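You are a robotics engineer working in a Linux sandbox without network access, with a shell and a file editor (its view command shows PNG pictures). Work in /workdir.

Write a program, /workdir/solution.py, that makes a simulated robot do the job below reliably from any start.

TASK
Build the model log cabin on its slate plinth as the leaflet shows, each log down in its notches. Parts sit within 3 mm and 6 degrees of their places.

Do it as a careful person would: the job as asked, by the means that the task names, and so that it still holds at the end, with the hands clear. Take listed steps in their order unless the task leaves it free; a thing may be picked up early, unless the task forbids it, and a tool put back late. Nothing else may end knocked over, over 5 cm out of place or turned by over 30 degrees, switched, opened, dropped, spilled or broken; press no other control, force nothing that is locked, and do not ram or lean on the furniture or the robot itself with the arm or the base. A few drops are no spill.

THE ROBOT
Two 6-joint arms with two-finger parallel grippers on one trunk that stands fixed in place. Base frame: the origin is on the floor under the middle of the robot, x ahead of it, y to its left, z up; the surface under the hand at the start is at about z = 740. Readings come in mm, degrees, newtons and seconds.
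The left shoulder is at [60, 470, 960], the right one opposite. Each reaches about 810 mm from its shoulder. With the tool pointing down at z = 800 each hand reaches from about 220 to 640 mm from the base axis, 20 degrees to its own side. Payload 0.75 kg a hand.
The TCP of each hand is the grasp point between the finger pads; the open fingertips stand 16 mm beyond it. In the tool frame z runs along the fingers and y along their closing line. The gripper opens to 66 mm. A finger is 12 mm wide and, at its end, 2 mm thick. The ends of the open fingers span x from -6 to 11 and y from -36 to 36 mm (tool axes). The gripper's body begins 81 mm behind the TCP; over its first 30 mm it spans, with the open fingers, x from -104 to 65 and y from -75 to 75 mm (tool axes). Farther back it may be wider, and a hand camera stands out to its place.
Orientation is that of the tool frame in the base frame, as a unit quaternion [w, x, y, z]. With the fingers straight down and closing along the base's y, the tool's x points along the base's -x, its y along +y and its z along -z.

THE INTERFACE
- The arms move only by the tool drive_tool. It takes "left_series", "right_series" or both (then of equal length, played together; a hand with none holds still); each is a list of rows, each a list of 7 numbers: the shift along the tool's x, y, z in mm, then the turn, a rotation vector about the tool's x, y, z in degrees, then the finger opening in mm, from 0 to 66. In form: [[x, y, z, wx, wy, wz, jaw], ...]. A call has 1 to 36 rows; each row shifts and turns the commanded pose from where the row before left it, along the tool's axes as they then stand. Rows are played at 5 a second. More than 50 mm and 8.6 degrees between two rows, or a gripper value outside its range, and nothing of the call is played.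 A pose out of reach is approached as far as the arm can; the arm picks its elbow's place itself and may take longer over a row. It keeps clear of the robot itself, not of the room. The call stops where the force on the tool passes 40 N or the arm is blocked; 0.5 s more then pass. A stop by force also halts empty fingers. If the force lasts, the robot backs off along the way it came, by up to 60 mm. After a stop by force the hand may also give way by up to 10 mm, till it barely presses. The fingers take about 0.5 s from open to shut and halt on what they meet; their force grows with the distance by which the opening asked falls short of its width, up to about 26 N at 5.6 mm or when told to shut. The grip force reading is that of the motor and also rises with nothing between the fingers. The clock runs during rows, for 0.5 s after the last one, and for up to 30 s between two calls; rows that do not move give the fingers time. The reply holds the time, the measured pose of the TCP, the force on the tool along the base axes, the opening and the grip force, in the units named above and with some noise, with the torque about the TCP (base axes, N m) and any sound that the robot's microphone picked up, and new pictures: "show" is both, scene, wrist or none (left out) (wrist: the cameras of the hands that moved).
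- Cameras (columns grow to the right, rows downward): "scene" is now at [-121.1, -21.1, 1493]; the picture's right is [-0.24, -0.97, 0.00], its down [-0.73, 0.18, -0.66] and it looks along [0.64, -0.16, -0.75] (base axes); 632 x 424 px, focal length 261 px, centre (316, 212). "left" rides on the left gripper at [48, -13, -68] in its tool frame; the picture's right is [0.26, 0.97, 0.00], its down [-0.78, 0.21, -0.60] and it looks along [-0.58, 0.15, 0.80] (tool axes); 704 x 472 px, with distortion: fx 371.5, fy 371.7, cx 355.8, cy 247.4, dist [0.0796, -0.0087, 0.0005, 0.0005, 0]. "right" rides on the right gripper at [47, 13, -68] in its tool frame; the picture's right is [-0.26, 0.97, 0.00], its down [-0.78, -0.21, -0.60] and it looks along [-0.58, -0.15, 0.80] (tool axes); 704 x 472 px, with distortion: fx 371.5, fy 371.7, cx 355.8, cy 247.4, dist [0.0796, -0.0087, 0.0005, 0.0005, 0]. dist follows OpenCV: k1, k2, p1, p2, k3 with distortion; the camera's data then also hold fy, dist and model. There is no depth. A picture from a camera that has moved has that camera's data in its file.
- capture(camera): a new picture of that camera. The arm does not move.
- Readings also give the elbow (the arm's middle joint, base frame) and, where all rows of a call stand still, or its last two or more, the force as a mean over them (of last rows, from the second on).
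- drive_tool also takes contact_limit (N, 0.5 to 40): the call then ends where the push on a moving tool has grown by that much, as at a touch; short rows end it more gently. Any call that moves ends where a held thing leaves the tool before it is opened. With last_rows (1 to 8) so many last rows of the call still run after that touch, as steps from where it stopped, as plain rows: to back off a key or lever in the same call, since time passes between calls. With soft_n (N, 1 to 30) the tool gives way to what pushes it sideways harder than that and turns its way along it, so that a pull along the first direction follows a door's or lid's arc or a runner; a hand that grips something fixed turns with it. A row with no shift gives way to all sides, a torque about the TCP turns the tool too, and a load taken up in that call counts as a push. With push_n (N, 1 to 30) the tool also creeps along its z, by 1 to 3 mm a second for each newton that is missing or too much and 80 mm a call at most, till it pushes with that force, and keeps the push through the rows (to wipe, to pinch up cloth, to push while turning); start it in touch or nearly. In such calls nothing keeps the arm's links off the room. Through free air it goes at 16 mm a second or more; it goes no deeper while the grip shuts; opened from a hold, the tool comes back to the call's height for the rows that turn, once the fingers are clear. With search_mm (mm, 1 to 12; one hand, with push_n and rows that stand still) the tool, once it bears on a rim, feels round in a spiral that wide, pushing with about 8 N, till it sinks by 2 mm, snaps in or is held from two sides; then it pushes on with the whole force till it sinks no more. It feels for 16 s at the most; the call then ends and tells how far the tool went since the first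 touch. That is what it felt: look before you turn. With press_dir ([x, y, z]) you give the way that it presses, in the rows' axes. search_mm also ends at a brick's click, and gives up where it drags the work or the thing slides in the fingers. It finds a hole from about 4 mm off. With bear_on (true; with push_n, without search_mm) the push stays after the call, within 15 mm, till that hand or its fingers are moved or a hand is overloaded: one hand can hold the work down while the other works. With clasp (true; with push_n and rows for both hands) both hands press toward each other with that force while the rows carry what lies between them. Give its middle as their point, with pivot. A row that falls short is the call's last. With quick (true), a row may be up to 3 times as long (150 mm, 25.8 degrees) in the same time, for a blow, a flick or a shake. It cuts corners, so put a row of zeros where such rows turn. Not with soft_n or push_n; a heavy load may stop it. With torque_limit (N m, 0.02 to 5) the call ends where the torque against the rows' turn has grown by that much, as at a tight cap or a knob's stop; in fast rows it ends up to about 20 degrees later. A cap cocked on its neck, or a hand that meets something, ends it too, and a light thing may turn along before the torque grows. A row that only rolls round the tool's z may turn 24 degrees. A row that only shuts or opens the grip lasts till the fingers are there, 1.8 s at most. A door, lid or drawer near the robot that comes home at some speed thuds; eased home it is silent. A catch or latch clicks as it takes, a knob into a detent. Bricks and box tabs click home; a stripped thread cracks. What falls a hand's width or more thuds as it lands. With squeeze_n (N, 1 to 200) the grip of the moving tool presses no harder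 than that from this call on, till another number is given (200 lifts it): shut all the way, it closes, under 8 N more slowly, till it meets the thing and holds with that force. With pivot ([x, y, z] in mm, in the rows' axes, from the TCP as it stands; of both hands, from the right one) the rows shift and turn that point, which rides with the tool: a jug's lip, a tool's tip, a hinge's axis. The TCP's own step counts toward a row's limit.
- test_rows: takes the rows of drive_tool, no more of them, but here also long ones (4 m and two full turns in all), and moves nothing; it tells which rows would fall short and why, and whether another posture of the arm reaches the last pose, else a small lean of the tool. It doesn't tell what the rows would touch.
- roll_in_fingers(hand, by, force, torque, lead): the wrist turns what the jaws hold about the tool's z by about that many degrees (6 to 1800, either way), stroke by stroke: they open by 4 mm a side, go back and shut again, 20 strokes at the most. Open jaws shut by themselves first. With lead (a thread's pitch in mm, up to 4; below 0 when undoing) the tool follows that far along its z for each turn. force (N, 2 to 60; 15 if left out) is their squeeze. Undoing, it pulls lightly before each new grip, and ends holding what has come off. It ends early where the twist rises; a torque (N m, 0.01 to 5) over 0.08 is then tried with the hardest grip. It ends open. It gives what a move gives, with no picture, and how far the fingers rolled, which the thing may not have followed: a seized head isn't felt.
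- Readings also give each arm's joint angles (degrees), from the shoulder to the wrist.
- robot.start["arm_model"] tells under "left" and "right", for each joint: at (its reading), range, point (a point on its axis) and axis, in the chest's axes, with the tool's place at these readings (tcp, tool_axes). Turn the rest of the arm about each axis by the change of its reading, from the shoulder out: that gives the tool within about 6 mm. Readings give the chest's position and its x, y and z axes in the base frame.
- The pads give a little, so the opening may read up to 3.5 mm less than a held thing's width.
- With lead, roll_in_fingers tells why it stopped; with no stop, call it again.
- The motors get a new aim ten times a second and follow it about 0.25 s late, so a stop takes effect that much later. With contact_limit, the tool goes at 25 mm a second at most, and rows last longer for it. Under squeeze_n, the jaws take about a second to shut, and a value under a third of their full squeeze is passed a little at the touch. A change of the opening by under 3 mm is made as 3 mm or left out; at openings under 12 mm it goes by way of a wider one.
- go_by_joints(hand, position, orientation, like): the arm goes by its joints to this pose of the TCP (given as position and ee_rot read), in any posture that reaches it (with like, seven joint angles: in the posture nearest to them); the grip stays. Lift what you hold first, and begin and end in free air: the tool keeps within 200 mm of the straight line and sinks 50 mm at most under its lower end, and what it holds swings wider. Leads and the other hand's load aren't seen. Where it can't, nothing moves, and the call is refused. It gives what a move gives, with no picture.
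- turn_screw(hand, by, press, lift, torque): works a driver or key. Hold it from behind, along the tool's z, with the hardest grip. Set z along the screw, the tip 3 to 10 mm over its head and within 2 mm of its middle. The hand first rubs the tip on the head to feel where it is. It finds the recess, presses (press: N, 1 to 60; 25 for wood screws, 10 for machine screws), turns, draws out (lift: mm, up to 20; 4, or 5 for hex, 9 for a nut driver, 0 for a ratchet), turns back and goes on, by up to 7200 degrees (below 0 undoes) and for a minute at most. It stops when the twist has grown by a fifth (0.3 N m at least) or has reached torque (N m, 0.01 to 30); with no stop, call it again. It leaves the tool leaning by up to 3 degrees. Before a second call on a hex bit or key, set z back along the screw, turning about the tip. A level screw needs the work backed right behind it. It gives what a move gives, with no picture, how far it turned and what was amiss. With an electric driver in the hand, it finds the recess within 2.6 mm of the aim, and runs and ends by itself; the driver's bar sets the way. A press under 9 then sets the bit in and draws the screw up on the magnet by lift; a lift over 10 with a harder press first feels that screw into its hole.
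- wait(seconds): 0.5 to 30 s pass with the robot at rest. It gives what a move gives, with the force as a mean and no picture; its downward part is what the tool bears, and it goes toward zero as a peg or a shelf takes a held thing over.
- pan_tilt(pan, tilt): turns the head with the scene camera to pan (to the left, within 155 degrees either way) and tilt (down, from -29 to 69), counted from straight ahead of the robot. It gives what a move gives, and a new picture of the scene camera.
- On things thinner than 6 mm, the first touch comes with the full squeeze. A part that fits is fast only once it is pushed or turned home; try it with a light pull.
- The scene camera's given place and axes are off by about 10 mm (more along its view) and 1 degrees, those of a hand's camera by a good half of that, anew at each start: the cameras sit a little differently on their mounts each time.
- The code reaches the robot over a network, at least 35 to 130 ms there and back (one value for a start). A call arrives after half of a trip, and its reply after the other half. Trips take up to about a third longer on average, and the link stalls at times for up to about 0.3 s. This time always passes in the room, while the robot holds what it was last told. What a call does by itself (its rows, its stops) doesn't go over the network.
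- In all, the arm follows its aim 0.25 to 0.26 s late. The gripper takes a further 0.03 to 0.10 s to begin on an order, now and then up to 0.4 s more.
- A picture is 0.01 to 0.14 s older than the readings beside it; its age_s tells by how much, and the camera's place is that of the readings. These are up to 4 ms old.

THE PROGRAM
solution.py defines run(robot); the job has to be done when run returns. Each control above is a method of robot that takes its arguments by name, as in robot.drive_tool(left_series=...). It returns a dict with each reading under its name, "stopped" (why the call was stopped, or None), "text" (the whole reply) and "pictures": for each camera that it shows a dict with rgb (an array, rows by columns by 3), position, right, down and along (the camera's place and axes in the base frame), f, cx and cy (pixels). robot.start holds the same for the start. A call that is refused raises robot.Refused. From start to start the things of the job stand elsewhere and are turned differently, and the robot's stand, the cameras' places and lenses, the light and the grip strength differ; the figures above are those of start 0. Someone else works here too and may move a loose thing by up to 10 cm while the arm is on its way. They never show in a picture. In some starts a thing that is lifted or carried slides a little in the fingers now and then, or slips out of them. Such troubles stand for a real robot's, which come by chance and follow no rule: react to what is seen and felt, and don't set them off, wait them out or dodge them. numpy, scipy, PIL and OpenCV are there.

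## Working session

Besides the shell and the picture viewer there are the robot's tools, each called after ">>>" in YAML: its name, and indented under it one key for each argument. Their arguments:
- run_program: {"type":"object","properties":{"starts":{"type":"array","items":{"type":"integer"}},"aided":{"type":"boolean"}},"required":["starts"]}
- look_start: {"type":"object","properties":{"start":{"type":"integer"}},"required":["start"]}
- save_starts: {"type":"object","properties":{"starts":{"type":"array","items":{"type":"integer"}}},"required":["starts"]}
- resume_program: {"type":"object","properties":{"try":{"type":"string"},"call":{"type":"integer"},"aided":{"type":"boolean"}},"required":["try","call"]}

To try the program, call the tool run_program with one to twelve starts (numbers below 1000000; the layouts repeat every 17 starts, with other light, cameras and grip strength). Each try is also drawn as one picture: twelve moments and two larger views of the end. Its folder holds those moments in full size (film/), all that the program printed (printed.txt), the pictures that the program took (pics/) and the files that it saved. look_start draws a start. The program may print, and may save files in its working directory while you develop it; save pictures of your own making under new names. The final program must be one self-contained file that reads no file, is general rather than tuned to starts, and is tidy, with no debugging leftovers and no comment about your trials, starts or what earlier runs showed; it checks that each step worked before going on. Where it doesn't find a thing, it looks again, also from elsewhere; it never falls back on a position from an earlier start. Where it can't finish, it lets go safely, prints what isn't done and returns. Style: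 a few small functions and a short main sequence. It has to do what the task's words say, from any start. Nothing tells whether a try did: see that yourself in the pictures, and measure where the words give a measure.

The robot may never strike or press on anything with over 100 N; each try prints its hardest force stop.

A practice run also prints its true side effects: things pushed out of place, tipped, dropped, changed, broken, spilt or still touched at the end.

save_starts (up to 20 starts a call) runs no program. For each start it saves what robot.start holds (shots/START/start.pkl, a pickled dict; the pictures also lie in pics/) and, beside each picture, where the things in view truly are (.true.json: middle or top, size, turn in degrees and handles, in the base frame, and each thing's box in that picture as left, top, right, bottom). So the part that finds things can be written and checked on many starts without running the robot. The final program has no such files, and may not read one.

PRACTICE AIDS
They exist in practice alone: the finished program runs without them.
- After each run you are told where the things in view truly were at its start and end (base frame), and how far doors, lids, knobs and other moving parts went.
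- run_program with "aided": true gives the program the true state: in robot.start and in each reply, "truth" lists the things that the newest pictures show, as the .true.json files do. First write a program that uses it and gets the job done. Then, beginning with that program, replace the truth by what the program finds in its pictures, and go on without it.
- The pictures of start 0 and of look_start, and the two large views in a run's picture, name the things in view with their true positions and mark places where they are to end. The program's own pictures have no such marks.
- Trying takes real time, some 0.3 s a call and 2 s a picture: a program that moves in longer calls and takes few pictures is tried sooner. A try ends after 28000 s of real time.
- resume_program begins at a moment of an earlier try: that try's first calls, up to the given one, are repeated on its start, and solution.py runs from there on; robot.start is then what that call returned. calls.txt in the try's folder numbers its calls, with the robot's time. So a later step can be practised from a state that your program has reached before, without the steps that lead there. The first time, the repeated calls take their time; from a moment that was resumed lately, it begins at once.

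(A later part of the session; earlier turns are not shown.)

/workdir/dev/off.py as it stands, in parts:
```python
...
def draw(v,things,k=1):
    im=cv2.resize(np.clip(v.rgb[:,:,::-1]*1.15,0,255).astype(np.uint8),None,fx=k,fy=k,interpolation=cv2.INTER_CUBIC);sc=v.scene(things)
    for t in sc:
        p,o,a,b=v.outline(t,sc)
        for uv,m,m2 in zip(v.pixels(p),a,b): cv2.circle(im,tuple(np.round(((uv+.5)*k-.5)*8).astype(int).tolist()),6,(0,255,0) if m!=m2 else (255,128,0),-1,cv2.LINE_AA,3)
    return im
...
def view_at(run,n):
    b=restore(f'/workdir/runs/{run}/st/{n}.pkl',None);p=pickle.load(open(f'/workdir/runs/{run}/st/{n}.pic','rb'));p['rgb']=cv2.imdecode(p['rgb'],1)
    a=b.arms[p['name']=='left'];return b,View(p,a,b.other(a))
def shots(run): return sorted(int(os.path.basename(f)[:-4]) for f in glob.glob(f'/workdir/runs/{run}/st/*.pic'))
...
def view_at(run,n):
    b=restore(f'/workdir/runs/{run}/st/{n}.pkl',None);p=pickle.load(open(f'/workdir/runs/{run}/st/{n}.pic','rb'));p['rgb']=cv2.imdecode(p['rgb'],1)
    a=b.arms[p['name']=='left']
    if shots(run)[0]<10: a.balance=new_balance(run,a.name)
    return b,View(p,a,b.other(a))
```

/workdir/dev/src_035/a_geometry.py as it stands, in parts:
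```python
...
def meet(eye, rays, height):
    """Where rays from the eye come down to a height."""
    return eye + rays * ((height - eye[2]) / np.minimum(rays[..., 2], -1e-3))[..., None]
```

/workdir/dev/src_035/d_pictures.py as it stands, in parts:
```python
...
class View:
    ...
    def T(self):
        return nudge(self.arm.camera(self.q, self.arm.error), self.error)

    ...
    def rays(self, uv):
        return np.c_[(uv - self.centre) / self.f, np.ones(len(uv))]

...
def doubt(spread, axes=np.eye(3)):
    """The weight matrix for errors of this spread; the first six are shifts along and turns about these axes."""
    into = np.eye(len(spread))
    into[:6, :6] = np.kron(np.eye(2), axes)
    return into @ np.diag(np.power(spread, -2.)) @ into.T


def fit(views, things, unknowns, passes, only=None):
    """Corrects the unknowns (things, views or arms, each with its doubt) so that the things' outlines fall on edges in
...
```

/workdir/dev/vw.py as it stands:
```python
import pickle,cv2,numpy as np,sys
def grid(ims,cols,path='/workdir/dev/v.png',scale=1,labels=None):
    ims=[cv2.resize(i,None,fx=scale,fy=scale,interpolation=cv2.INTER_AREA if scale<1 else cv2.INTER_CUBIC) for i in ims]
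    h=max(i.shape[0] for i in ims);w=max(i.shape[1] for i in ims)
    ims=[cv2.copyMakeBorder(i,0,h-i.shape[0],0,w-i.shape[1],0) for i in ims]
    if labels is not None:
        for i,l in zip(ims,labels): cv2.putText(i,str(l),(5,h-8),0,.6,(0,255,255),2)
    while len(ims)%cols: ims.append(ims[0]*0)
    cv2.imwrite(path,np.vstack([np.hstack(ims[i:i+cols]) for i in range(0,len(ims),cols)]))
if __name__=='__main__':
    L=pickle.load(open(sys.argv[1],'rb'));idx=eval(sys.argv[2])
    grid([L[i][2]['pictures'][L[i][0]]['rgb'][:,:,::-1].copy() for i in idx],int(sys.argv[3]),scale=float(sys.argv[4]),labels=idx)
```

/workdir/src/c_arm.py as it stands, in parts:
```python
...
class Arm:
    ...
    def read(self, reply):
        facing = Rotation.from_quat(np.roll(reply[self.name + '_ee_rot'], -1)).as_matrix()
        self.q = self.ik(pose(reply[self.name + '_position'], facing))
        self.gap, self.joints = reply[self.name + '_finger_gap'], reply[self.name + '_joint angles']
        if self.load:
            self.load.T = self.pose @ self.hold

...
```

>>> run_program:
  starts: [87,88,89,90,92,93,94,97,80]
  aided: true

```text
start 87: the program ran to its end; ended at 1938 s after 1532 calls; force stops 0; side effects: none; picture: runs/037_start87/film.png
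truly, at the start (base frame, mm): cabin plinth middle [451.0, -311.0, 757.0], turned 174.0 degrees; short log middle [328.0, -549.0, 759.0], turned -93.0 degrees; long log middle [321.0, 83.0, 759.0], turned -97.0 degrees; short log middle [379.0, -551.0, 759.0], turned -93.0 degrees; long log middle [372.0, 77.0, 759.0], turned -97.0 degrees; short log middle [431.0, -554.0, 759.0], turned -93.0 degrees; long log middle [424.0, 71.0, 759.0], turned -97.0 degrees; short log middle [483.0, -556.0, 759.0], turned -93.0 degrees; long log middle [476.0, 65.0, 759.0], turned -97.0 degrees; short log middle [535.0, -559.0, 759.0], turned -93.0 degrees; long log middle [527.0, 59.0, 759.0], turned -97.0 degrees; short log middle [587.0, -562.0, 759.0], turned -93.0 degrees; long log middle [579.0, 53.0, 759.0], turned -97.0 degrees; gable middle [320.0, -702.0, 772.0], turned -93.0 degrees; gable middle [372.0, -705.0, 772.0], turned -93.0 degrees; long log middle [436.0, -53.0, 759.0], turned -7.0 degrees
truly, at the end (base frame, mm): cabin plinth middle [451.0, -311.0, 757.0], turned 174.0 degrees; short log middle [507.0, -329.0, 806.0], turned 84.0 degrees; long log middle [454.0, -283.0, 777.0], turned 175.0 degrees; short log middle [392.0, -318.0, 767.0], turned 84.0 degrees; long log middle [445.0, -363.0, 797.0], turned 174.0 degrees; short log middle [507.0, -329.0, 767.0], turned 84.0 degrees; long log middle [453.0, -284.0, 797.0], turned 174.0 degrees; short log middle [392.0, -317.0, 787.0], turned 84.0 degrees; long log middle [445.0, -363.0, 816.0], turned 174.0 degrees; short log middle [507.0, -329.0, 787.0], turned 84.0 degrees; long log middle [453.0, -284.0, 816.0], turned 174.0 degrees; short log middle [391.0, -317.0, 806.0], turned 84.0 degrees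; gable middle [391.0, -318.0, 839.0], turned 84.0 degrees; gable middle [507.0, -329.0, 839.0], turned -96.0 degrees; long log middle [446.0, -363.0, 777.0], turned -5.0 degrees; toy door middle [455.0, -265.0, 786.0], turned -6.0 degrees
The cabin is built.

start 88: the program ran to its end; ended at 2473 s after 1750 calls; force stops 0; side effects: none; picture: runs/037_start88/film.png
truly, at the start (base frame, mm): cabin plinth middle [379.0, -323.0, 757.0], turned -91.0 degrees; short log middle [227.0, -555.0, 759.0], turned -92.0 degrees; long log middle [225.0, 40.0, 759.0], turned -89.0 degrees; short log middle [279.0, -556.0, 759.0], turned -92.0 degrees; long log middle [277.0, 42.0, 759.0], turned -89.0 degrees; short log middle [331.0, -558.0, 759.0], turned -92.0 degrees; long log middle [332.0, 24.0, 759.0], turned 99.0 degrees; short log middle [383.0, -559.0, 759.0], turned -92.0 degrees; long log middle [381.0, 44.0, 759.0], turned -89.0 degrees; short log middle [435.0, -561.0, 759.0], turned -92.0 degrees; long log middle [433.0, 45.0, 759.0], turned -89.0 degrees; short log middle [487.0, -562.0, 759.0], turned -92.0 degrees; long log middle [537.0, 58.0, 750.0], turned 92.0 degrees; gable middle [223.0, -709.0, 772.0], turned -92.0 degrees; gable middle [275.0, -710.0, 772.0], turned -92.0 degrees; long log middle [358.0, -79.0, 759.0], turned 1.0 degrees
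truly, at the end (base frame, mm): cabin plinth middle [379.0, -323.0, 757.0], turned -91.0 degrees; short log middle [393.0, -266.0, 806.0], turned 179.0 degrees; long log middle [350.0, -322.0, 777.0], turned -91.0 degrees; short log middle [391.0, -381.0, 806.0], turned -1.0 degrees; long log middle [431.0, -324.0, 777.0], turned -91.0 degrees; short log middle [392.0, -265.0, 787.0], turned -1.0 degrees; long log middle [352.0, -323.0, 816.0], turned -91.0 degrees; short log middle [390.0, -381.0, 767.0], turned -2.0 degrees; long log middle [351.0, -322.0, 797.0], turned -91.0 degrees; short log middle [392.0, -265.0, 767.0], turned -2.0 degrees; long log middle [432.0, -324.0, 816.0], turned -91.0 degrees; short log middle [389.0, -381.0, 787.0], turned -1.0 degrees; long log middle [392.0, -325.0, 851.0], turned 90.0 degrees; gable middle [393.0, -266.0, 839.0], turned -1.0 degrees; long log middle [431.0, -325.0, 797.0], turned 89.0 degrees; toy door middle [333.0, -322.0, 786.0], turned 89.0 degrees
Trouble: the fingers missed the short log
Trouble: the right hand lost its part
Trouble: the plinth is not where it was
The cabin is built.

start 89: the program ran to its end; ended at 2362 s after 1767 calls; force stops 0; side effects: none; picture: runs/037_start89/film.png
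truly, at the start (base frame, mm): cabin plinth middle [431.0, -220.0, 757.0], turned -89.0 degrees; short log middle [280.0, -438.0, 759.0], turned -90.0 degrees; long log middle [270.0, 191.0, 759.0], turned -92.0 degrees; short log middle [332.0, -438.0, 759.0], turned -90.0 degrees; long log middle [322.0, 189.0, 759.0], turned -92.0 degrees; short log middle [384.0, -438.0, 759.0], turned -90.0 degrees; long log middle [374.0, 187.0, 759.0], turned -92.0 degrees; short log middle [436.0, -438.0, 759.0], turned -90.0 degrees; long log middle [426.0, 185.0, 759.0], turned -92.0 degrees; short log middle [488.0, -438.0, 759.0], turned -90.0 degrees; long log middle [478.0, 183.0, 759.0], turned -92.0 degrees; short log middle [540.0, -438.0, 759.0], turned -90.0 degrees; long log middle [565.0, 228.0, 758.0], turned -71.0 degrees; gable middle [280.0, -592.0, 772.0], turned -90.0 degrees; gable middle [332.0, -592.0, 772.0], turned -90.0 degrees; long log middle [395.0, 64.0, 759.0], turned -2.0 degrees
truly, at the end (base frame, mm): cabin plinth middle [431.0, -220.0, 757.0], turned -89.0 degrees; short log middle [442.0, -162.0, 806.0], turned -179.0 degrees; long log middle [403.0, -220.0, 777.0], turned -89.0 degrees; short log middle [444.0, -278.0, 806.0], turned -179.0 degrees; long log middle [483.0, -219.0, 797.0], turned -89.0 degrees; short log middle [445.0, -278.0, 767.0], turned -179.0 degrees; long log middle [404.0, -220.0, 797.0], turned 91.0 degrees; short log middle [442.0, -161.0, 767.0], turned -179.0 degrees; long log middle [484.0, -219.0, 816.0], turned 91.0 degrees; short log middle [445.0, -278.0, 787.0], turned -179.0 degrees; long log middle [403.0, -221.0, 816.0], turned 91.0 degrees; short log middle [443.0, -162.0, 787.0], turned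 -179.0 degrees; long log middle [444.0, -219.0, 851.0], turned -89.0 degrees; gable middle [442.0, -162.0, 839.0], turned 1.0 degrees; long log middle [483.0, -219.0, 777.0], turned 91.0 degrees; toy door middle [385.0, -221.0, 786.0], turned -89.0 degrees
Trouble: a flagpole is out of place
The cabin is built.

start 90: the program ran to its end; ended at 2127 s after 1622 calls; force stops 0; side effects: none; picture: runs/037_start90/film.png
truly, at the start (base frame, mm): cabin plinth middle [395.0, -306.0, 757.0], turned 96.0 degrees; short log middle [225.0, -564.0, 759.0], turned -88.0 degrees; long log middle [223.0, 66.0, 759.0], turned -89.0 degrees; short log middle [277.0, -562.0, 759.0], turned -88.0 degrees; long log middle [275.0, 67.0, 759.0], turned -89.0 degrees; short log middle [329.0, -560.0, 759.0], turned -88.0 degrees; long log middle [327.0, 68.0, 759.0], turned -89.0 degrees; short log middle [381.0, -558.0, 759.0], turned -88.0 degrees; long log middle [379.0, 69.0, 759.0], turned -89.0 degrees; short log middle [433.0, -556.0, 759.0], turned -88.0 degrees; long log middle [431.0, 70.0, 759.0], turned -89.0 degrees; short log middle [485.0, -554.0, 759.0], turned -88.0 degrees; long log middle [483.0, 71.0, 759.0], turned -89.0 degrees; gable middle [231.0, -718.0, 772.0], turned -88.0 degrees; gable middle [283.0, -716.0, 772.0], turned -88.0 degrees; long log middle [320.0, -72.0, 759.0], turned 1.0 degrees
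truly, at the end (base frame, mm): cabin plinth middle [395.0, -306.0, 757.0], turned 96.0 degrees; long log middle [423.0, -302.0, 777.0], turned -85.0 degrees; short log middle [376.0, -249.0, 806.0], turned 6.0 degrees; long log middle [343.0, -311.0, 777.0], turned -84.0 degrees; short log middle [377.0, -249.0, 767.0], turned 5.0 degrees; long log middle [343.0, -311.0, 797.0], turned -84.0 degrees; long log middle [422.0, -303.0, 797.0], turned -84.0 degrees; short log middle [378.0, -249.0, 787.0], turned 6.0 degrees; long log middle [423.0, -303.0, 816.0], turned -84.0 degrees; long log middle [384.0, -307.0, 851.0], turned -84.0 degrees; gable middle [377.0, -250.0, 839.0], turned 6.0 degrees; long log middle [343.0, -311.0, 816.0], turned 96.0 degrees; cabin roof middle [382.0, -307.0, 857.0], turned 96.0 degrees; toy chimney middle [377.0, -255.0, 899.0], turned -174.0 degrees; toy flagpole middle [475.0, -397.0, 823.0], turned -131.0 degrees; log cabin leaflet middle [670.0, -273.0, 873.0], turned -96.0 degrees
Trouble: the long log does not show in the hand
Trouble: the right hand lost its part
The cabin is built.

start 92: the program ran to its end; ended at 2630 s after 1859 calls; force stops 0; side effects: none; picture: runs/037_start92/film.png
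truly, at the start (base frame, mm): cabin plinth middle [371.0, -173.0, 757.0], turned 4.0 degrees; short log middle [230.0, -388.0, 759.0], turned -90.0 degrees; long log middle [225.0, 198.0, 759.0], turned -89.0 degrees; short log middle [282.0, -388.0, 759.0], turned -90.0 degrees; long log middle [275.0, 279.0, 759.0], turned 92.0 degrees; short log middle [334.0, -388.0, 759.0], turned -90.0 degrees; long log middle [329.0, 201.0, 759.0], turned -89.0 degrees; short log middle [386.0, -388.0, 759.0], turned -90.0 degrees; long log middle [381.0, 202.0, 759.0], turned -89.0 degrees; short log middle [438.0, -388.0, 759.0], turned -90.0 degrees; long log middle [433.0, 203.0, 759.0], turned -89.0 degrees; short log middle [490.0, -388.0, 759.0], turned -90.0 degrees; long log middle [557.0, 219.0, 750.0], turned 85.0 degrees; gable middle [230.0, -542.0, 772.0], turned -90.0 degrees; gable middle [282.0, -542.0, 772.0], turned -90.0 degrees; long log middle [418.0, 94.0, 759.0], turned -179.0 degrees
truly, at the end (base frame, mm): cabin plinth middle [371.0, -173.0, 757.0], turned 4.0 degrees; short log middle [313.0, -165.0, 806.0], turned -86.0 degrees; long log middle [368.0, -120.0, 777.0], turned -176.0 degrees; long log middle [373.0, -200.0, 797.0], turned 4.0 degrees; short log middle [428.0, -156.0, 787.0], turned -86.0 degrees; long log middle [368.0, -120.0, 797.0], turned 4.0 degrees; short log middle [428.0, -156.0, 767.0], turned -86.0 degrees; long log middle [368.0, -121.0, 816.0], turned 4.0 degrees; short log middle [313.0, -164.0, 767.0], turned -86.0 degrees; long log middle [374.0, -201.0, 816.0], turned 4.0 degrees; short log middle [313.0, -165.0, 787.0], turned -86.0 degrees; long log middle [370.0, -161.0, 851.0], turned -176.0 degrees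; gable middle [313.0, -165.0, 839.0], turned 94.0 degrees; long log middle [373.0, -201.0, 777.0], turned -176.0 degrees; toy door middle [375.0, -220.0, 786.0], turned 4.0 degrees; cabin roof middle [370.0, -161.0, 857.0], turned 4.0 degrees
Trouble: the right hand lost its part
Trouble: the right hand lost its part
The cabin is built.

start 93: the program ran to its end; ended at 2316 s after 1620 calls; force stops 0; side effects: none; picture: runs/037_start93/film.png
truly, at the start (base frame, mm): cabin plinth middle [415.0, -318.0, 757.0], turned -81.0 degrees; short log middle [244.0, -471.0, 759.0], turned -87.0 degrees; long log middle [211.0, 63.0, 759.0], turned -90.0 degrees; short log middle [282.0, -538.0, 759.0], turned -90.0 degrees; long log middle [263.0, 63.0, 759.0], turned -90.0 degrees; short log middle [334.0, -538.0, 759.0], turned -90.0 degrees; long log middle [315.0, 63.0, 759.0], turned -90.0 degrees; short log middle [386.0, -538.0, 759.0], turned -90.0 degrees; long log middle [367.0, 62.0, 759.0], turned -90.0 degrees; short log middle [438.0, -538.0, 759.0], turned -90.0 degrees; long log middle [419.0, 62.0, 759.0], turned -90.0 degrees; short log middle [490.0, -538.0, 759.0], turned -90.0 degrees; long log middle [480.0, 130.0, 759.0], turned -78.0 degrees; gable middle [230.0, -692.0, 772.0], turned -90.0 degrees; gable middle [311.0, -686.0, 772.0], turned 82.0 degrees; long log middle [295.0, -59.0, 759.0], turned 2.0 degrees
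truly, at the end (base frame, mm): cabin plinth middle [415.0, -318.0, 757.0], turned -81.0 degrees; short log middle [417.0, -259.0, 806.0], turned 9.0 degrees; long log middle [427.0, -316.0, 851.0], turned -82.0 degrees; long log middle [387.0, -322.0, 777.0], turned -81.0 degrees; short log middle [418.0, -259.0, 787.0], turned 9.0 degrees; long log middle [466.0, -310.0, 797.0], turned -81.0 degrees; short log middle [436.0, -373.0, 767.0], turned 9.0 degrees; long log middle [387.0, -321.0, 797.0], turned -81.0 degrees; short log middle [418.0, -258.0, 767.0], turned 9.0 degrees; long log middle [467.0, -309.0, 816.0], turned -81.0 degrees; short log middle [436.0, -373.0, 787.0], turned 9.0 degrees; long log middle [387.0, -322.0, 816.0], turned -81.0 degrees; gable middle [419.0, -258.0, 839.0], turned -172.0 degrees; long log middle [466.0, -310.0, 777.0], turned 99.0 degrees; toy door middle [369.0, -325.0, 786.0], turned 99.0 degrees; cabin roof middle [427.0, -316.0, 857.0], turned -82.0 degrees
Trouble: the fingers missed the chimney
The cabin is built.

start 94: the program ran to its end; ended at 2240 s after 1635 calls; force stops 0; side effects: none; picture: runs/037_start94/film.png
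truly, at the start (base frame, mm): cabin plinth middle [401.0, -227.0, 757.0], turned -86.0 degrees; short log middle [230.0, -438.0, 759.0], turned -90.0 degrees; long log middle [218.0, 160.0, 759.0], turned -88.0 degrees; short log middle [282.0, -438.0, 759.0], turned -90.0 degrees; long log middle [270.0, 162.0, 759.0], turned -88.0 degrees; short log middle [334.0, -438.0, 759.0], turned -90.0 degrees; long log middle [322.0, 165.0, 759.0], turned -88.0 degrees; short log middle [386.0, -438.0, 759.0], turned -90.0 degrees; long log middle [374.0, 167.0, 759.0], turned -88.0 degrees; short log middle [438.0, -438.0, 759.0], turned -90.0 degrees; long log middle [418.0, 228.0, 759.0], turned -82.0 degrees; short log middle [490.0, -438.0, 759.0], turned -90.0 degrees; long log middle [478.0, 171.0, 759.0], turned -88.0 degrees; gable middle [230.0, -592.0, 772.0], turned -90.0 degrees; gable middle [282.0, -592.0, 772.0], turned -90.0 degrees; long log middle [354.0, 44.0, 759.0], turned 2.0 degrees
truly, at the end (base frame, mm): cabin plinth middle [401.0, -227.0, 757.0], turned -86.0 degrees; short log middle [410.0, -168.0, 806.0], turned -176.0 degrees; long log middle [453.0, -223.0, 797.0], turned -86.0 degrees; short log middle [417.0, -284.0, 806.0], turned -176.0 degrees; long log middle [373.0, -228.0, 777.0], turned -86.0 degrees; short log middle [417.0, -283.0, 767.0], turned -176.0 degrees; long log middle [373.0, -229.0, 797.0], turned -86.0 degrees; short log middle [408.0, -168.0, 767.0], turned -176.0 degrees; long log middle [454.0, -223.0, 816.0], turned -86.0 degrees; short log middle [417.0, -284.0, 787.0], turned -176.0 degrees; short log middle [410.0, -169.0, 787.0], turned -176.0 degrees; long log middle [373.0, -228.0, 816.0], turned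 -86.0 degrees; gable middle [418.0, -284.0, 839.0], turned 4.0 degrees; gable middle [410.0, -169.0, 839.0], turned -176.0 degrees; long log middle [453.0, -223.0, 777.0], turned 94.0 degrees; toy door middle [355.0, -230.0, 786.0], turned -86.0 degrees
Trouble: the left hand lost its part
The cabin is built.

start 97: the program ran to its end; ended at 2099 s after 1575 calls; force stops 0; side effects: none; picture: runs/037_start97/film.png
truly, at the start (base frame, mm): cabin plinth middle [473.0, -310.0, 757.0], turned -95.0 degrees; short log middle [324.0, -535.0, 759.0], turned -91.0 degrees; long log middle [324.0, 88.0, 759.0], turned -92.0 degrees; short log middle [376.0, -536.0, 759.0], turned -91.0 degrees; long log middle [376.0, 86.0, 759.0], turned -92.0 degrees; short log middle [428.0, -536.0, 759.0], turned -91.0 degrees; long log middle [428.0, 84.0, 759.0], turned -92.0 degrees; short log middle [480.0, -537.0, 759.0], turned -91.0 degrees; long log middle [480.0, 82.0, 759.0], turned -92.0 degrees; short log middle [532.0, -538.0, 759.0], turned -91.0 degrees; long log middle [532.0, 79.0, 759.0], turned -92.0 degrees; short log middle [584.0, -538.0, 759.0], turned -91.0 degrees; long log middle [627.0, 75.0, 757.0], turned 56.0 degrees; gable middle [322.0, -689.0, 772.0], turned -91.0 degrees; gable middle [374.0, -690.0, 772.0], turned -91.0 degrees; long log middle [481.0, -38.0, 759.0], turned -174.0 degrees
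truly, at the end (base frame, mm): cabin plinth middle [473.0, -310.0, 757.0], turned -95.0 degrees; short log middle [490.0, -253.0, 806.0], turned -4.0 degrees; long log middle [524.0, -313.0, 777.0], turned -95.0 degrees; short log middle [480.0, -368.0, 767.0], turned -5.0 degrees; long log middle [445.0, -307.0, 777.0], turned -95.0 degrees; short log middle [489.0, -253.0, 767.0], turned -5.0 degrees; long log middle [445.0, -308.0, 797.0], turned -95.0 degrees; short log middle [480.0, -368.0, 787.0], turned -4.0 degrees; long log middle [525.0, -313.0, 816.0], turned -95.0 degrees; short log middle [489.0, -253.0, 787.0], turned -4.0 degrees; long log middle [445.0, -307.0, 816.0], turned 85.0 degrees; short log middle [480.0, -368.0, 806.0], turned -4.0 degrees; long log middle [485.0, -310.0, 851.0], turned -95.0 degrees; gable middle [489.0, -253.0, 839.0], turned 176.0 degrees; long log middle [525.0, -313.0, 797.0], turned -95.0 degrees; toy door middle [427.0, -306.0, 786.0], turned -95.0 degrees
The cabin is built.

start 80: the program ran to its end; ended at 2048 s after 1609 calls; force stops 0; side effects: none; picture: runs/037_start80/film.png
truly, at the start (base frame, mm): cabin plinth middle [473.0, -310.0, 757.0], turned -95.0 degrees; short log middle [324.0, -535.0, 759.0], turned -91.0 degrees; long log middle [324.0, 88.0, 759.0], turned -92.0 degrees; short log middle [376.0, -536.0, 759.0], turned -91.0 degrees; long log middle [376.0, 86.0, 759.0], turned -92.0 degrees; short log middle [428.0, -536.0, 759.0], turned -91.0 degrees; long log middle [428.0, 84.0, 759.0], turned -92.0 degrees; short log middle [480.0, -537.0, 759.0], turned -91.0 degrees; long log middle [480.0, 82.0, 759.0], turned -92.0 degrees; short log middle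 [532.0, -538.0, 759.0], turned -91.0 degrees; long log middle [532.0, 79.0, 759.0], turned -92.0 degrees; short log middle [584.0, -538.0, 759.0], turned -91.0 degrees; long log middle [627.0, 75.0, 757.0], turned 56.0 degrees; gable middle [322.0, -689.0, 772.0], turned -91.0 degrees; gable middle [374.0, -690.0, 772.0], turned -91.0 degrees; long log middle [481.0, -38.0, 759.0], turned -174.0 degrees
truly, at the end (base frame, mm): cabin plinth middle [473.0, -310.0, 757.0], turned -95.0 degrees; short log middle [490.0, -253.0, 806.0], turned -5.0 degrees; long log middle [525.0, -314.0, 777.0], turned -96.0 degrees; short log middle [479.0, -368.0, 767.0], turned -5.0 degrees; long log middle [445.0, -308.0, 777.0], turned -95.0 degrees; short log middle [489.0, -253.0, 767.0], turned -5.0 degrees; long log middle [445.0, -307.0, 797.0], turned -95.0 degrees; short log middle [479.0, -368.0, 787.0], turned -4.0 degrees; long log middle [525.0, -313.0, 816.0], turned -95.0 degrees; short log middle [490.0, -253.0, 787.0], turned -5.0 degrees; long log middle [446.0, -307.0, 816.0], turned 85.0 degrees; short log middle [480.0, -368.0, 806.0], turned -5.0 degrees; long log middle [486.0, -311.0, 851.0], turned -94.0 degrees; gable middle [491.0, -252.0, 839.0], turned 175.0 degrees; long log middle [524.0, -313.0, 797.0], turned -95.0 degrees; toy door middle [427.0, -306.0, 786.0], turned -94.0 degrees
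The cabin is built.
```

```bash
cd /workdir && export OMP_NUM_THREADS=1 OPENBLAS_NUM_THREADS=1; python dev/score.py 037; grep -B14 "TROUBLE the plinth" runs/037_start88/out.txt | grep -v "slack\|creep" | cut -c1-200; echo; grep -B60 -A95 "TROUBLE the long log does not show" runs/037_start90/out.txt | grep -v "slack\|creep\|explain\|^left_\|^right_[ewfgj]\|^chest\|^head" | cut -c1-200
```

```text
037_start80 L12 END [] call 1609 | retries [] | straightened 19 | passes 2
   MINE 1.0 0.4 1.7 1.3 0.9 1.7 1.5 0.5 0.2 0.3 0.7 0.7 0.2 0.9 0.3 0.4 0.6 0.3 0.2
   TRUE 1.5 1.4 0.7 0.6 1.5 0.6 2.0 0.7 1.1 0.8 1.7 1.1 - 1.5 1.8 1.0 - - - | yaw<=1 tilt<=0
037_start87 L2 END [] call 1532 | retries [] | straightened 19 | passes 1
   MINE 0.1 0.6 0.8 1.6 0.8 0.4 0.8 0.6 0.7 0.3 0.8 0.9 0.7 1.0 0.9 0.1 0.8 0.6 0.3
   TRUE 0.9 0.6 0.6 0.5 0.4 0.6 0.6 1.2 1.2 0.8 0.8 1.3 - 1.7 1.1 1.0 - - - | yaw<=1 tilt<=0
037_start88 L3 END [] call 1750 | retries [] | straightened 19 | passes 2
   MINE 0.2 1.1 0.5 0.3 0.5 0.4 1.2 1.1 0.5 0.3 0.8 0.2 0.4 0.5 0.5 0.3 1.7 2.5 0.3
   TRUE 0.5 0.5 0.6 1.3 1.3 0.5 1.2 0.6 1.0 1.2 0.9 1.2 - 2.1 1.4 2.0 - - - | yaw<=1 tilt<=0
   1:fingers missed short log call 178 ; 3:right hand lost its part call 420 ; 15:plinth is not where it was call 1435
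037_start89 L4 END [] call 1767 | retries [] | straightened 20 | passes 4
   MINE 0.6 0.9 0.5 0.4 0.6 0.6 0.2 1.2 0.5 0.2 0.7 0.3 0.3 0.6 0.8 0.6 0.3 0.5 2.3
   TRUE 0.8 0.9 0.6 0.6 0.8 0.8 0.6 1.0 0.8 0.7 0.9 0.8 - 1.2 1.1 1.2 - - - | yaw<=0 tilt<=0
   18:a flagpole is out of place call 1575
037_start90 L5 END [] call 1622 | retries [] | straightened 19 | passes 1
   MINE 0.3 0.5 0.4 0.5 0.5 0.5 0.7 0.8 1.2 0.5 0.3 1.0 0.7 0.8 0.6 1.7 0.6 0.6 2.4
   TRUE 0.8 0.4 0.6 1.2 1.5 1.3 0.6 0.8 1.1 1.4 0.8 0.7 - 1.1 1.4 1.4 - - - | yaw<=1 tilt<=0
   10:long log does not show in hand call 815 ; 16:right hand lost its part call 1270
037_start92 L7 END [] call 1859 | retries [] | straightened 19 | passes 5
   MINE 0.3 0.5 0.4 0.5 0.3 0.6 0.7 0.7 0.5 0.3 0.2 0.8 0.9 0.7 0.7 0.4 0.9 1.4 0.3
   TRUE 0.8 1.1 1.0 0.4 0.8 0.8 1.0 0.9 1.4 1.0 1.0 1.3 - 1.0 1.3 0.7 - - - | yaw<=0 tilt<=0
   16:right hand lost its part call 1392 ; 16:right hand lost its part call 1506
037_start93 L8 END [] call 1620 | retries [] | straightened 19 | passes 1
   MINE 0.6 0.3 0.4 0.8 0.3 0.3 0.2 1.3 0.5 0.6 1.6 0.5 0.5 0.3 0.7 1.2 0.6 0.5 0.5
   TRUE 0.6 0.9 0.9 0.7 0.6 0.4 0.9 1.5 0.8 1.3 1.0 0.9 - 1.6 1.6 0.6 - - - | yaw<=1 tilt<=0
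   17:fingers missed chimney call 1364
037_start94 L9 END [] call 1635 | retries [] | straightened 19 | passes 3
   MINE 0.3 0.6 0.8 1.2 0.7 0.9 0.1 0.6 0.8 0.5 0.8 0.5 0.8 0.1 0.8 1.8 0.3 0.6 0.5
   TRUE 1.1 1.3 0.6 1.0 0.5 1.1 0.6 0.4 0.7 1.1 1.0 1.2 - 1.2 1.5 2.1 - - - | yaw<=0 tilt<=0
   11:left hand lost its part call 917
037_start97 L12 END [] call 1575 | retries [13] | straightened 19 | passes 2
   MINE 0.7 0.6 1.5 0.6 1.1 0.3 0.8 1.1 0.3 0.3 0.5 0.2 0.4 0.5 0.6 0.7 0.4 0.6 0.5
   TRUE 0.9 1.4 2.0 0.7 0.9 1.4 1.6 0.6 1.1 0.8 1.7 0.9 - 1.0 1.7 1.3 - - - | yaw<=1 tilt<=0
  gap 18.9 19.7
  seating 0.0 direct 0.0 onward 19.0
    resync right [-0.16 -0.73 -0.83 -0.24 -0.28 -0.12]
  watch [-97.86  58.38  58.93  69.1   60.13 -74.7 ] [-221.07  328.75    8.82]
TROUBLE the plinth is not where it was call 1435 

  ALL 0.4 0.3 0.3 0.4 0.4 0.6 0.4 0.6 1.2 0.5 tilt [0.29 0.01] z 739.8
    resync right [ 0.17 -0.19 -0.95 -0.21 -0.04  0.35]
    resync left [-0.12 -1.05 -0.08  0.05 -0.02 -0.02]
STEP 10 long log call 760 time 996.1 cpu 143 10:06:18
plan right long log [313.21 -71.08 758.65] cost 5.0 grip 47 jaw 36 [ 65.34  45.71  89.18 -19.6   41.82  79.23] [ 0.26  0.   -0.97] cant 0
  sides long log [0.79 0.77 0.65 0.76] [-4.66 -3.8  -3.68 -3.82] [ 1.    0.71  0.   -0.71] 0
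  seen 0.79 [-0.1  -0.02 -0.   -0.    0.    0.15] call 764
  gap 18.9 19.7
  seating 0.2 direct 0.4 onward 19.0
    resync right [ 0.1  -1.78 -0.84  0.03  0.14 -0.38]
  watch [-77.32  55.42  40.05  15.96  47.06 -55.16] [-223.16  145.53  -64.45]
  cabin 0.77 [-0.23 -0.38 -0.05 -0.   -0.05  0.01] [ 0.18  0.39  0.78 -0.1   0.05 -0.05]
  hold 0.74 0.74 [-0.58 -0.07  0.04 -0.33 -0.2  -0.18] call 790
  aim: vs nominal [ 0.6  -0.07 -0.14 -0.32  0.36 -0.18] seat [ 0.02 -0.23  0.    0.    0.    0.  ] part [ 0.9   0.75 41.23 -0.34 -0.03  0.49] rise 41.3
    sink 1.4 -> 10.2 owed 0.0 caught 0 [ 0.27  0.26  0.    0.04 -0.45  0.14] [0. 0.] [-0.4, 0.5, 2.3]
    sink 1.4 -> 8.5 owed 0.0 caught 0 [-0.44  0.14  0.    0.11 -0.36  0.15] [0. 0.] [0.5, 0.6, 2.3]
    sink 1.4 -> 7.9 owed 0.8 caught 0 [-0.78  0.21  0.    0.01 -0.11  0.01] [0. 0.] [0.8, 0.1, 3.2]
    sink 1.4 -> 5.3 owed 0.0 caught 0 [-0.45  0.29  0.    0.   -0.1  -0.17] [0. 0.] [1.5, -0.1, 2.6]
    sink 1.4 -> 4.6 owed 0.7 caught 0 [ 0.53 -0.42  0.   -0.15 -0.25 -0.35] [0. 0.] [0.8, -0.5, 2.3]
    sink 1.4 -> 3.8 owed 1.3 caught 0 [ 0.54 -0.43  0.   -0.15 -0.25 -0.35] [0. 0.] [1.3, 0.1, 2.5]
    sink 1.4 -> 1.7 owed 0.0 caught 0 [ 0.62 -0.65  0.   -0.17 -0.25 -0.45] [0. 0.] [0.4, 0.6, 2.3]
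  SUNK 1.7 caught 0 [ 0.62 -0.65  0.   -0.17 -0.25 -0.45]
  cabin 0.76 [-0.14 -0.28 -0.3   0.08 -0.01  0.02] [ 0.27  0.64  1.09 -0.12  0.05 -0.1 ]
  hold 0.41 0.41 [ 0.26 -0.09  0.21 -0.01  0.25  0.07] call 807
TROUBLE the long log does not show in the hand call 815 
    resync left [ 0.36 -0.96 -0.44 -0.05 -0.81 -0.02]
    resync right [ 0.05 -1.27 -0.77  0.15  0.2  -0.19]
STEP 10 long log call 821 time 1064.6 cpu 148 10:07:54
  seating 0.3 direct 0.4 onward 19.0
    resync right [ 0.21 -0.8  -0.83 -0.01  0.07  0.1 ]
  watch [-77.22  56.04  39.4   15.55  47.16 -54.77] [-219.75  148.13  -62.84]
  cabin 0.76 [ 0.13 -0.62  0.12  0.    0.01 -0.01] [ 0.2   0.47  1.78 -0.01  0.19 -0.11]
  hold 0.74 0.74 [ 0.24 -0.05 -0.01  0.02  0.16  0.08] call 826
  aim: vs nominal [ 0.84 -0.12 -0.15 -0.3   0.51 -0.1 ] seat [0. 0. 0. 0. 0. 0.] part [-1.09 -0.27 41.89 -0.2   0.44 -0.27] rise 42.5
    sink 1.4 -> 9.5 owed 0.0 caught 0 [-0.72  0.38  0.   -0.09  0.07  0.15] [0. 0.] [0.4, 0.4, 1.9]
    sink 1.4 -> 8.6 owed 0.0 caught 0 [-1.14  0.27  0.   -0.02  0.16  0.15] [0. 0.] [-0.4, -1.0, 1.9]
    sink 1.4 -> 7.9 owed 0.7 caught 0 [-0.24  0.47  0.   -0.11  0.07  0.05] [0. 0.] [0.4, 0.2, 2.0]
    sink 1.4 -> 6.2 owed 0.0 caught 0 [-0.5   0.44  0.   -0.03  0.15  0.14] [0. 0.] [0.2, -0.6, 2.0]
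    sink 1.4 -> 3.8 owed 0.0 caught 0 [ 1.29 -0.08  0.   -0.27 -0.09 -0.15] [0. 0.] [-0.3, 0.1, 2.1]
    sink 1.4 -> 2.8 owed 0.0 caught 0 [ 1.21 -0.38  0.   -0.19 -0.16 -0.16] [0. 0.] [-0.5, -0.1, 1.8]
    sink 1.4 -> 1.3 owed 0.0 caught 0 [ 1.13 -0.29  0.   -0.19 -0.16 -0.17] [0. 0.] [-1.0, 0.6, 1.7]
  SUNK 1.3 caught 0 [ 1.13 -0.29  0.   -0.19 -0.16 -0.17]
  cabin 0.76 [-0.05 -0.48 -0.19  0.08  0.07  0.07] [ 0.07  0.21  2.26  0.02  0.22 -0.07]
  hold 0.46 0.46 [ 0.   -0.05  0.17 -0.04  0.05  0.07] call 845
  aim: vs nominal [ 0.85 -0.17  0.02 -0.34  0.56 -0.03] seat [0. 0. 0. 0. 0. 0.] part [ 0.7   1.42  0.92  0.26 -0.24  0.2 ] rise 1.3
  STRAIGHTENED [-0.33 -0.23 -0.23 -0.03 -0.07 -0.08]
INSPECT 10 long log 0.76 0.70 [ 0.23  0.21  0.43 -0.21 -0.31  0.16] off 0.5 rise 0.9 call 867
  ALL 0.5 0.7 0.2 0.4 0.3 0.4 0.4 0.6 1.2 0.8 0.5 tilt [0.27 0.03] z 739.9
    resync right [-0.09 -0.23 -0.84 -0.11 -0.18 -0.17]
    resync left [ 0.34 -1.12  0.08 -0.1  -0.32  0.72]
STEP 11 long log call 870 time 1123.0 cpu 150 10:09:20
plan right long log [424.85  70.31 758.65] cost 5.0 grip 9 jaw 36 [ 48.63  73.84  35.74  27.5   50.97 -56.47] [-0.01  0.5  -0.87] cant 0
  sides long log [0.72 0.71 0.72 0.73] [-4.57 -3.64 -3.48 -3.6 ] [ 1.    0.71 -0.   -0.71] 0
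  seen 0.72 [ 0.42 -1.21 -0.    0.   -0.   -0.02] call 874
  gap 18.9 19.7
  seating 0.5 direct 0.5 onward 19.0
    resync right [ 0.28 -2.38 -0.67 -0.06 -0.31  0.45]
  watch [ -73.9    60.04   51.98   54.8    15.14 -151.54] [-170.45  179.95   -3.25]
  cabin 0.79 [-0.17  0.04  0.11  0.06  0.13 -0.06] [ 0.18 -0.13  0.73  0.01  0.02 -0.01]
  hold 0.61 0.63 [-1.31 -0.04  0.97 -0.48 -0.46  0.15] call 901
  aim: vs nominal [-0.73 -0.04 -0.6  -0.48 -0.32  0.14] seat [ 0.14  0.63 -0.    0.    0.    0.  ] part [ 0.6   0.98 41.44  0.22 -0.19  0.27] rise 41.8
    sink 1.4 -> 10.6 owed 0.0 caught 0 [-0.02 -0.01  0.   -0.04 -0.44 -0.38] [0. 0.] [0.3, -0.8, 3.0]
    sink 1.4 -> 9.4 owed 0.0 caught 0 [ 0.4  -0.01  0.   -0.05 -0.44 -0.39] [0. 0.] [0.6, 0.7, 2.0]
    sink 1.4 -> 7.7 owed 0.0 caught 0 [ 0.26 -0.31  0.   -0.04 -0.63 -0.28] [0. 0.] [-0.1, 0.2, 1.6]
    sink 1.4 -> 6.3 owed 0.0 caught 0 [ 0.26 -0.13  0.   -0.08 -0.46 -0.33] [0. 0.] [0.3, 0.7, 1.7]
    sink 1.4 -> 5.1 owed 0.0 caught 0 [ 0.08 -0.14  0.   -0.08 -0.47 -0.34] [0. 0.] [1.0, 1.0, 2.0]
    sink 1.4 -> 3.8 owed 0.0 caught 0 [ 0.1  -0.14  0.   -0.08 -0.47 -0.34] [0. 0.] [1.6, 0.2, 2.4]
    sink 1.4 -> 1.9 owed 0.0 caught 0 [ 0.02 -0.23  0.    0.02 -0.56 -0.29] [0. 0.] [-0.2, 0.0, 1.0]
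```

```bash
cd /workdir && export OMP_NUM_THREADS=1 OPENBLAS_NUM_THREADS=1; cat > dev/t88.py <<'EOF'
import glob,re,sys,numpy as np
np.set_printoptions(suppress=True,linewidth=200,precision=2)
A=[];H=[[],[]]
for d in sorted(glob.glob('/workdir/runs/%s_*'%sys.argv[1])):
    L=open(d+'/out.txt').read().splitlines();a=[l for l in L if l.startswith('  ALL')]
    kind='';sunk=0
    for l in L:
        if l.startswith('STEP'): kind=l.split()[3]
        if l.startswith('  SUNK'): sunk=1
        if l.startswith('  hold') and l.count('[')==1:
            if kind=='log': H[sunk].append(float(l.split()[2]))
            sunk=0
    if not a: continue
    v=[float(x) for x in a[-1].split('tilt')[0].split()[1:]]
    if len(v)==19:
        A.append(v)
        if max(v)>1.9: print(d[-11:],v)
A=np.array(A);print(len(A));print('med',np.median(A,0));print('max',A.max(0))
for h in H: print(len(h),np.sort(h)[:10])
EOF
python dev/t88.py '03[3467]'; grep -h "^INSPECT 18" runs/03[3467]_*/out.txt | awk 'NR%2' | cut -c20-90 | sort -k12 | awk '{print}' | grep "off [123]\." ; cat > dev/t89.py <<'EOF'
import sys;sys.path.insert(0,'/workdir/dev')
from off import *
run='037_start88';N=[n for n in shots(run) if n<=1435][-2:];b,v=view_at(run,N[0]);im0=draw(v,b.things)
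print(fit([v],b.things,{v:doubt([5,5,5,1,1,1,.2])},[(14,8),(6,4),(3,2)],[b.plinth])[b.plinth],v.error)
grid([im0,draw(v,b.things)],2,scale=.9)
EOF
python dev/t89.py
```

```text
036_start81 [0.3, 1.0, 0.4, 0.9, 0.5, 0.6, 0.9, 0.2, 0.8, 0.8, 1.1, 0.5, 0.8, 0.2, 0.6, 0.5, 1.7, 2.1, 1.9]
037_start88 [0.2, 0.4, 1.2, 0.9, 1.5, 1.3, 0.5, 0.8, 0.9, 0.4, 0.6, 0.3, 0.5, 0.7, 0.5, 0.3, 1.7, 2.6, 0.4]
037_start89 [1.0, 0.8, 0.4, 0.4, 1.1, 1.3, 0.2, 1.0, 0.5, 0.4, 0.3, 0.6, 0.4, 0.5, 0.7, 0.8, 0.3, 0.5, 2.1]
037_start90 [0.5, 0.5, 0.3, 0.7, 0.7, 0.5, 0.5, 0.8, 1.0, 0.8, 0.4, 0.8, 1.0, 0.8, 1.1, 1.5, 0.6, 1.0, 2.6]
34
med [0.5  0.5  0.55 0.45 0.7  0.6  0.6  0.55 0.8  0.5  0.7  0.6  0.8  0.8  0.7  0.6  0.7  0.7  0.4 ]
max [1.3 1.1 1.5 1.3 1.5 1.4 1.4 1.2 1.6 1.6 1.5 1.3 1.8 1.4 1.8 1.9 1.8 2.6 2.6]
471 [0.51 0.52 0.52 0.52 0.53 0.53 0.54 0.56 0.56 0.56]
471 [0.41 0.46 0.49 0.5  0.56 0.56 0.57 0.57 0.58 0.58]
 0.73 0.79 [-0.31 -0.51  0.01 -1.9  -1.2  -0.15] off 2.4 rise 0.2 call 
 0.74 0.77 [ 0.35  0.18 -0.16  1.79  0.01 -0.11] off 1.9 rise -0.0 call
 0.75 0.81 [ 0.14 -0.54  0.13 -0.76 -1.78  0.16] off 1.9 rise 0.3 call 
 0.73 0.76 [ 0.32 -0.18  0.26 -2.78 -1.41 -0.23] off 3.3 rise 0.5 call 
 0.75 0.79 [ 0.1   0.19  0.41  1.75 -1.3  -0.33] off 2.3 rise 0.6 call 
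0.2884355754336118 [ 0.68  0.54 -0.87  0.98 -0.46 -0.32  0.02]
```

View /workdir/dev/v.png

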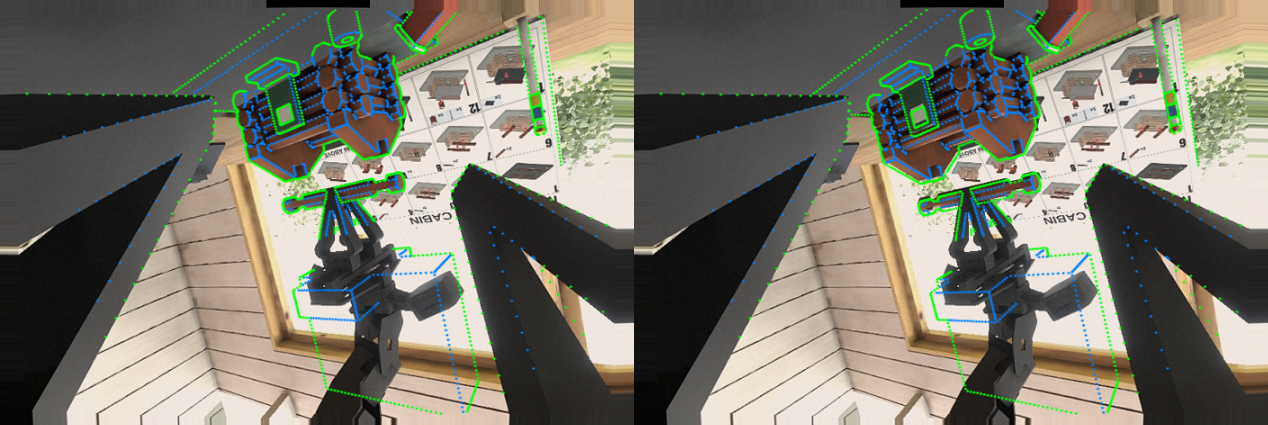

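```bash
cd /workdir && export OMP_NUM_THREADS=1 OPENBLAS_NUM_THREADS=1; cat > dev/t89.py <<'EOF'
import sys;sys.path.insert(0,'/workdir/dev')
from off import *
run='037_start88';N=[n for n in shots(run) if n<=1435][-2:];b,v=view_at(run,N[0]);e=v.T[:3,3];print(e)
for uv in ([225,112],[330,50],[400,8]):
    r=(v.rays(np.array([uv])/.9)@v.T[:3,:3].T)[0];print([meet(e,r,z).round() for z in (828,835,842)])
EOF
python dev/t89.py; grep -A12 "^STEP 15" runs/037_start88/out.txt | grep "watch\|cabin"; grep -A75 "^STEP 16" runs/037_start88/out.txt | grep -v slack | tail -52 | cut -c1-190
```

```text
[ 70.31 -84.59 881.41]
[array([ 195., -235.,  828.]), array([ 179., -215.,  835.]), array([ 162., -196.,  842.])]
[array([ 193., -159.,  828.]), array([ 177., -149.,  835.]), array([ 161., -139.,  842.])]
[array([ 191., -127.,  828.]), array([ 175., -122.,  835.]), array([ 160., -116.,  842.])]
  watch [-78.23  53.46  42.33  15.91  49.01 -55.24] [-182.07  223.85 -100.61]
  cabin 0.80 [ 0.23  0.14 -0.02 -0.   -0.01  0.11] [ 0.52 -1.04  0.3   0.   -0.01  0.03]
    creep 4.5 -> 7.1 owed 0.0 [ 1.05 -0.97 -0.   -0.17 -0.    0.01]
    creep 3.0 -> 5.0 owed 0.0 [ 1.53 -1.38 -0.   -0.41 -0.34  0.01]
    creep 3.0 -> 0.9 owed 0.0 [ 1.84 -1.52 -0.   -0.54 -0.45 -0.01]
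  gap 11.2 11.4
    creep 3.0 -> 5.4 owed 0.0 [-0.52 -0.4   0.    0.01  0.22 -0.1 ]
    creep 3.0 -> 2.5 owed 0.0 [ 0.44 -1.07  0.   -0.1   0.1  -0.08]
    creep 2.5 -> -0.0 owed 0.0 [ 0.73 -0.29  0.    0.15  0.09 -0.07]
    creep 25.0 -> 15.9 owed 0.0 [ 0.02  0.07  0.    0.26 -0.09  0.22]
    creep 15.9 -> 0.0 owed 0.0 [ 0.06 -0.22  0.    0.08 -0.13 -0.13]
  seating 0.1 direct 0.1 onward inf
    resync right [ 0.08 -1.74 -0.76 -0.03 -0.39 -0.01]
  watch [-77.99  52.14  43.54  15.53  48.97 -54.83] [ 190.51 -222.49  -99.51]
  cabin 0.78 [0. 0. 0. 0. 0. 0.] [ 0.25 -0.94  0.55  0.06 -0.02  0.05]
  hold 0.64 0.65 [-0.49 -0.23  0.05  0.09  0.18 -0.24] call 1514
  aim: vs nominal [-1.5  -0.23  0.86  0.09 -0.04 -0.24] seat [0. 0. 0. 0. 0. 0.] part [ 3.1  -3.83 38.77 -0.77 -0.12  0.42] rise 39.9
    creep 8.4 -> 15.8 owed 0.0 [ 0.87  1.99  0.    0.06 -0.62 -0.11]
    creep 5.5 -> 9.9 owed 0.0 [ 1.31  0.99  0.    0.03 -0.62 -0.16]
    creep 3.5 -> 6.1 owed 0.0 [ 0.87  1.    0.   -0.06 -0.39 -0.04]
    creep 3.0 -> 3.8 owed 0.0 [ 0.71  0.65  0.   -0.15 -0.31 -0.06]
    creep 3.0 -> 0.8 owed 0.0 [ 0.1   0.49  0.   -0.   -0.31  0.08]
    sink 1.4 -> 11.8 owed 0.0 caught 0 [-0.76 -0.44  0.   -0.09 -0.23 -0.09] [0. 0.] [-0.2, -0.5, 1.8]
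    sink 1.4 -> 10.1 owed 0.0 caught 0 [ 0.25 -0.27  0.   -0.1  -0.23 -0.1 ] [0. 0.] [1.7, -0.1, 1.5]
    sink 1.4 -> 8.8 owed 0.0 caught 0 [ 0.49 -0.2   0.   -0.19 -0.16 -0.12] [0. 0.] [0.0, -0.2, 2.7]
    sink 1.4 -> 7.1 owed 0.0 caught 0 [ 0.41 -0.43  0.   -0.19 -0.16 -0.13] [0. 0.] [0.3, 0.1, 2.2]
    sink 1.4 -> 5.5 owed 0.0 caught 0 [ 0.01 -0.28  0.   -0.2   0.    0.09] [0. 0.] [1.2, -0.6, 1.6]
    sink 1.4 -> 4.0 owed 0.0 caught 0 [ 0.42 -0.31  0.   -0.21  0.    0.08] [0. 0.] [-0.1, 1.6, 1.2]
    sink 1.4 -> 1.9 owed 0.0 caught 0 [-0.24 -0.46  0.   -0.22 -0.    0.07] [0. 0.] [0.3, 0.7, 1.1]
    sink 1.4 -> 1.5 owed 1.0 caught 0 [ 0.36 -0.25  0.   -0.22 -0.17  0.07] [0. 0.] [1.5, -0.2, 1.5]
  SUNK 1.5 caught 0 [ 0.36 -0.25  0.   -0.22 -0.17  0.07]
  cabin 0.78 [0. 0. 0. 0. 0. 0.] [ 0.35 -0.91  0.45  0.03 -0.01  0.07]
  hold 0.73 0.73 [ 0.03  0.03 -0.28 -0.03 -0.23  0.05] call 1532
  aim: vs nominal [-1.47 -0.2   0.58  0.07 -0.28 -0.19] seat [0. 0. 0. 0. 0. 0.] part [-0.27 -0.33  1.79 -0.15 -0.02 -0.12] rise 2.0
    creep 1.0 -> -0.0 owed 0.0 [-0.34 -0.73  0.    0.01  0.01  0.11]
    creep 0.0 -> -0.1 owed 0.0 [-0.31 -0.71  0.    0.01 -0.15  0.11]
    creep 0.0 -> -0.5 owed 0.0 [-0.13 -0.18  0.    0.17 -0.15  0.02]
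  STRAIGHTENED [-0.01 -0.02  0.3  -0.15 -0.18 -0.02]
    creep 3.0 -> 4.6 owed 0.0 [-1.7  -0.3   0.   -0.05  0.42  0.04]
    creep 3.0 -> 2.1 owed 0.0 [-0.67 -0.18 -0.   -0.21  0.26  0.05]
    creep 2.1 -> 0.3 owed 0.0 [-0.12 -0.02  0.   -0.04  0.27  0.07]
    creep 25.0 -> 15.5 owed 0.0 [ 0.01  0.14  0.   -0.01  0.23  0.12]
    creep 15.5 -> -0.4 owed 0.0 [ 0.47  0.07 -0.   -0.12  0.09  0.02]
INSPECT 16 roof 0.79 0.83 [ 0.01 -0.03  0.04 -0.07  0.05  0.05] off 0.1 rise 0.2 call 1552
  ALL 0.3 0.4 1.2 0.8 1.5 1.0 0.4 0.8 1.1 0.2 0.7 0.3 0.4 0.7 0.3 0.3 0.1 tilt [ 0.04 -0.16] z 740.1
    resync right [ 0.02 -0.91 -0.19  0.11  0.   -0.01]
    resync left [ 0.18 -1.05 -0.16  0.05  0.06  0.4 ]
STEP 17 chimney call 1555 time 2222.2 cpu 267 10:31:27
plan right chimney [ 387.62 -152.52  749.99] cost 4.2 grip 24 jaw 42 [ 47.46  53.57  74.47 -15.34  71.47 -34.08] [ 0.01 -0.44 -0.9 ] cant 0
  seen 0.75 [ 0.31 -0.12 -0.    0.   -0.   -0.17] call 1559
    creep 12.7 -> 26.2 owed 0.0 [ 2.01 -1.18  0.59  0.22 -0.16 -0.56]
    creep 9.2 -> 15.1 owed 0.0 [ 0.98 -0.12  0.06  0.19 -0.07 -0.09]
    creep 8.0 -> 9.2 owed 0.0 [ 0.44 -0.07  0.03 -0.31 -0.1  -0.07]
    creep 8.0 -> 2.0 owed 0.0 [ 0.06  0.34 -0.17 -0.32 -0.13 -0.12]
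```

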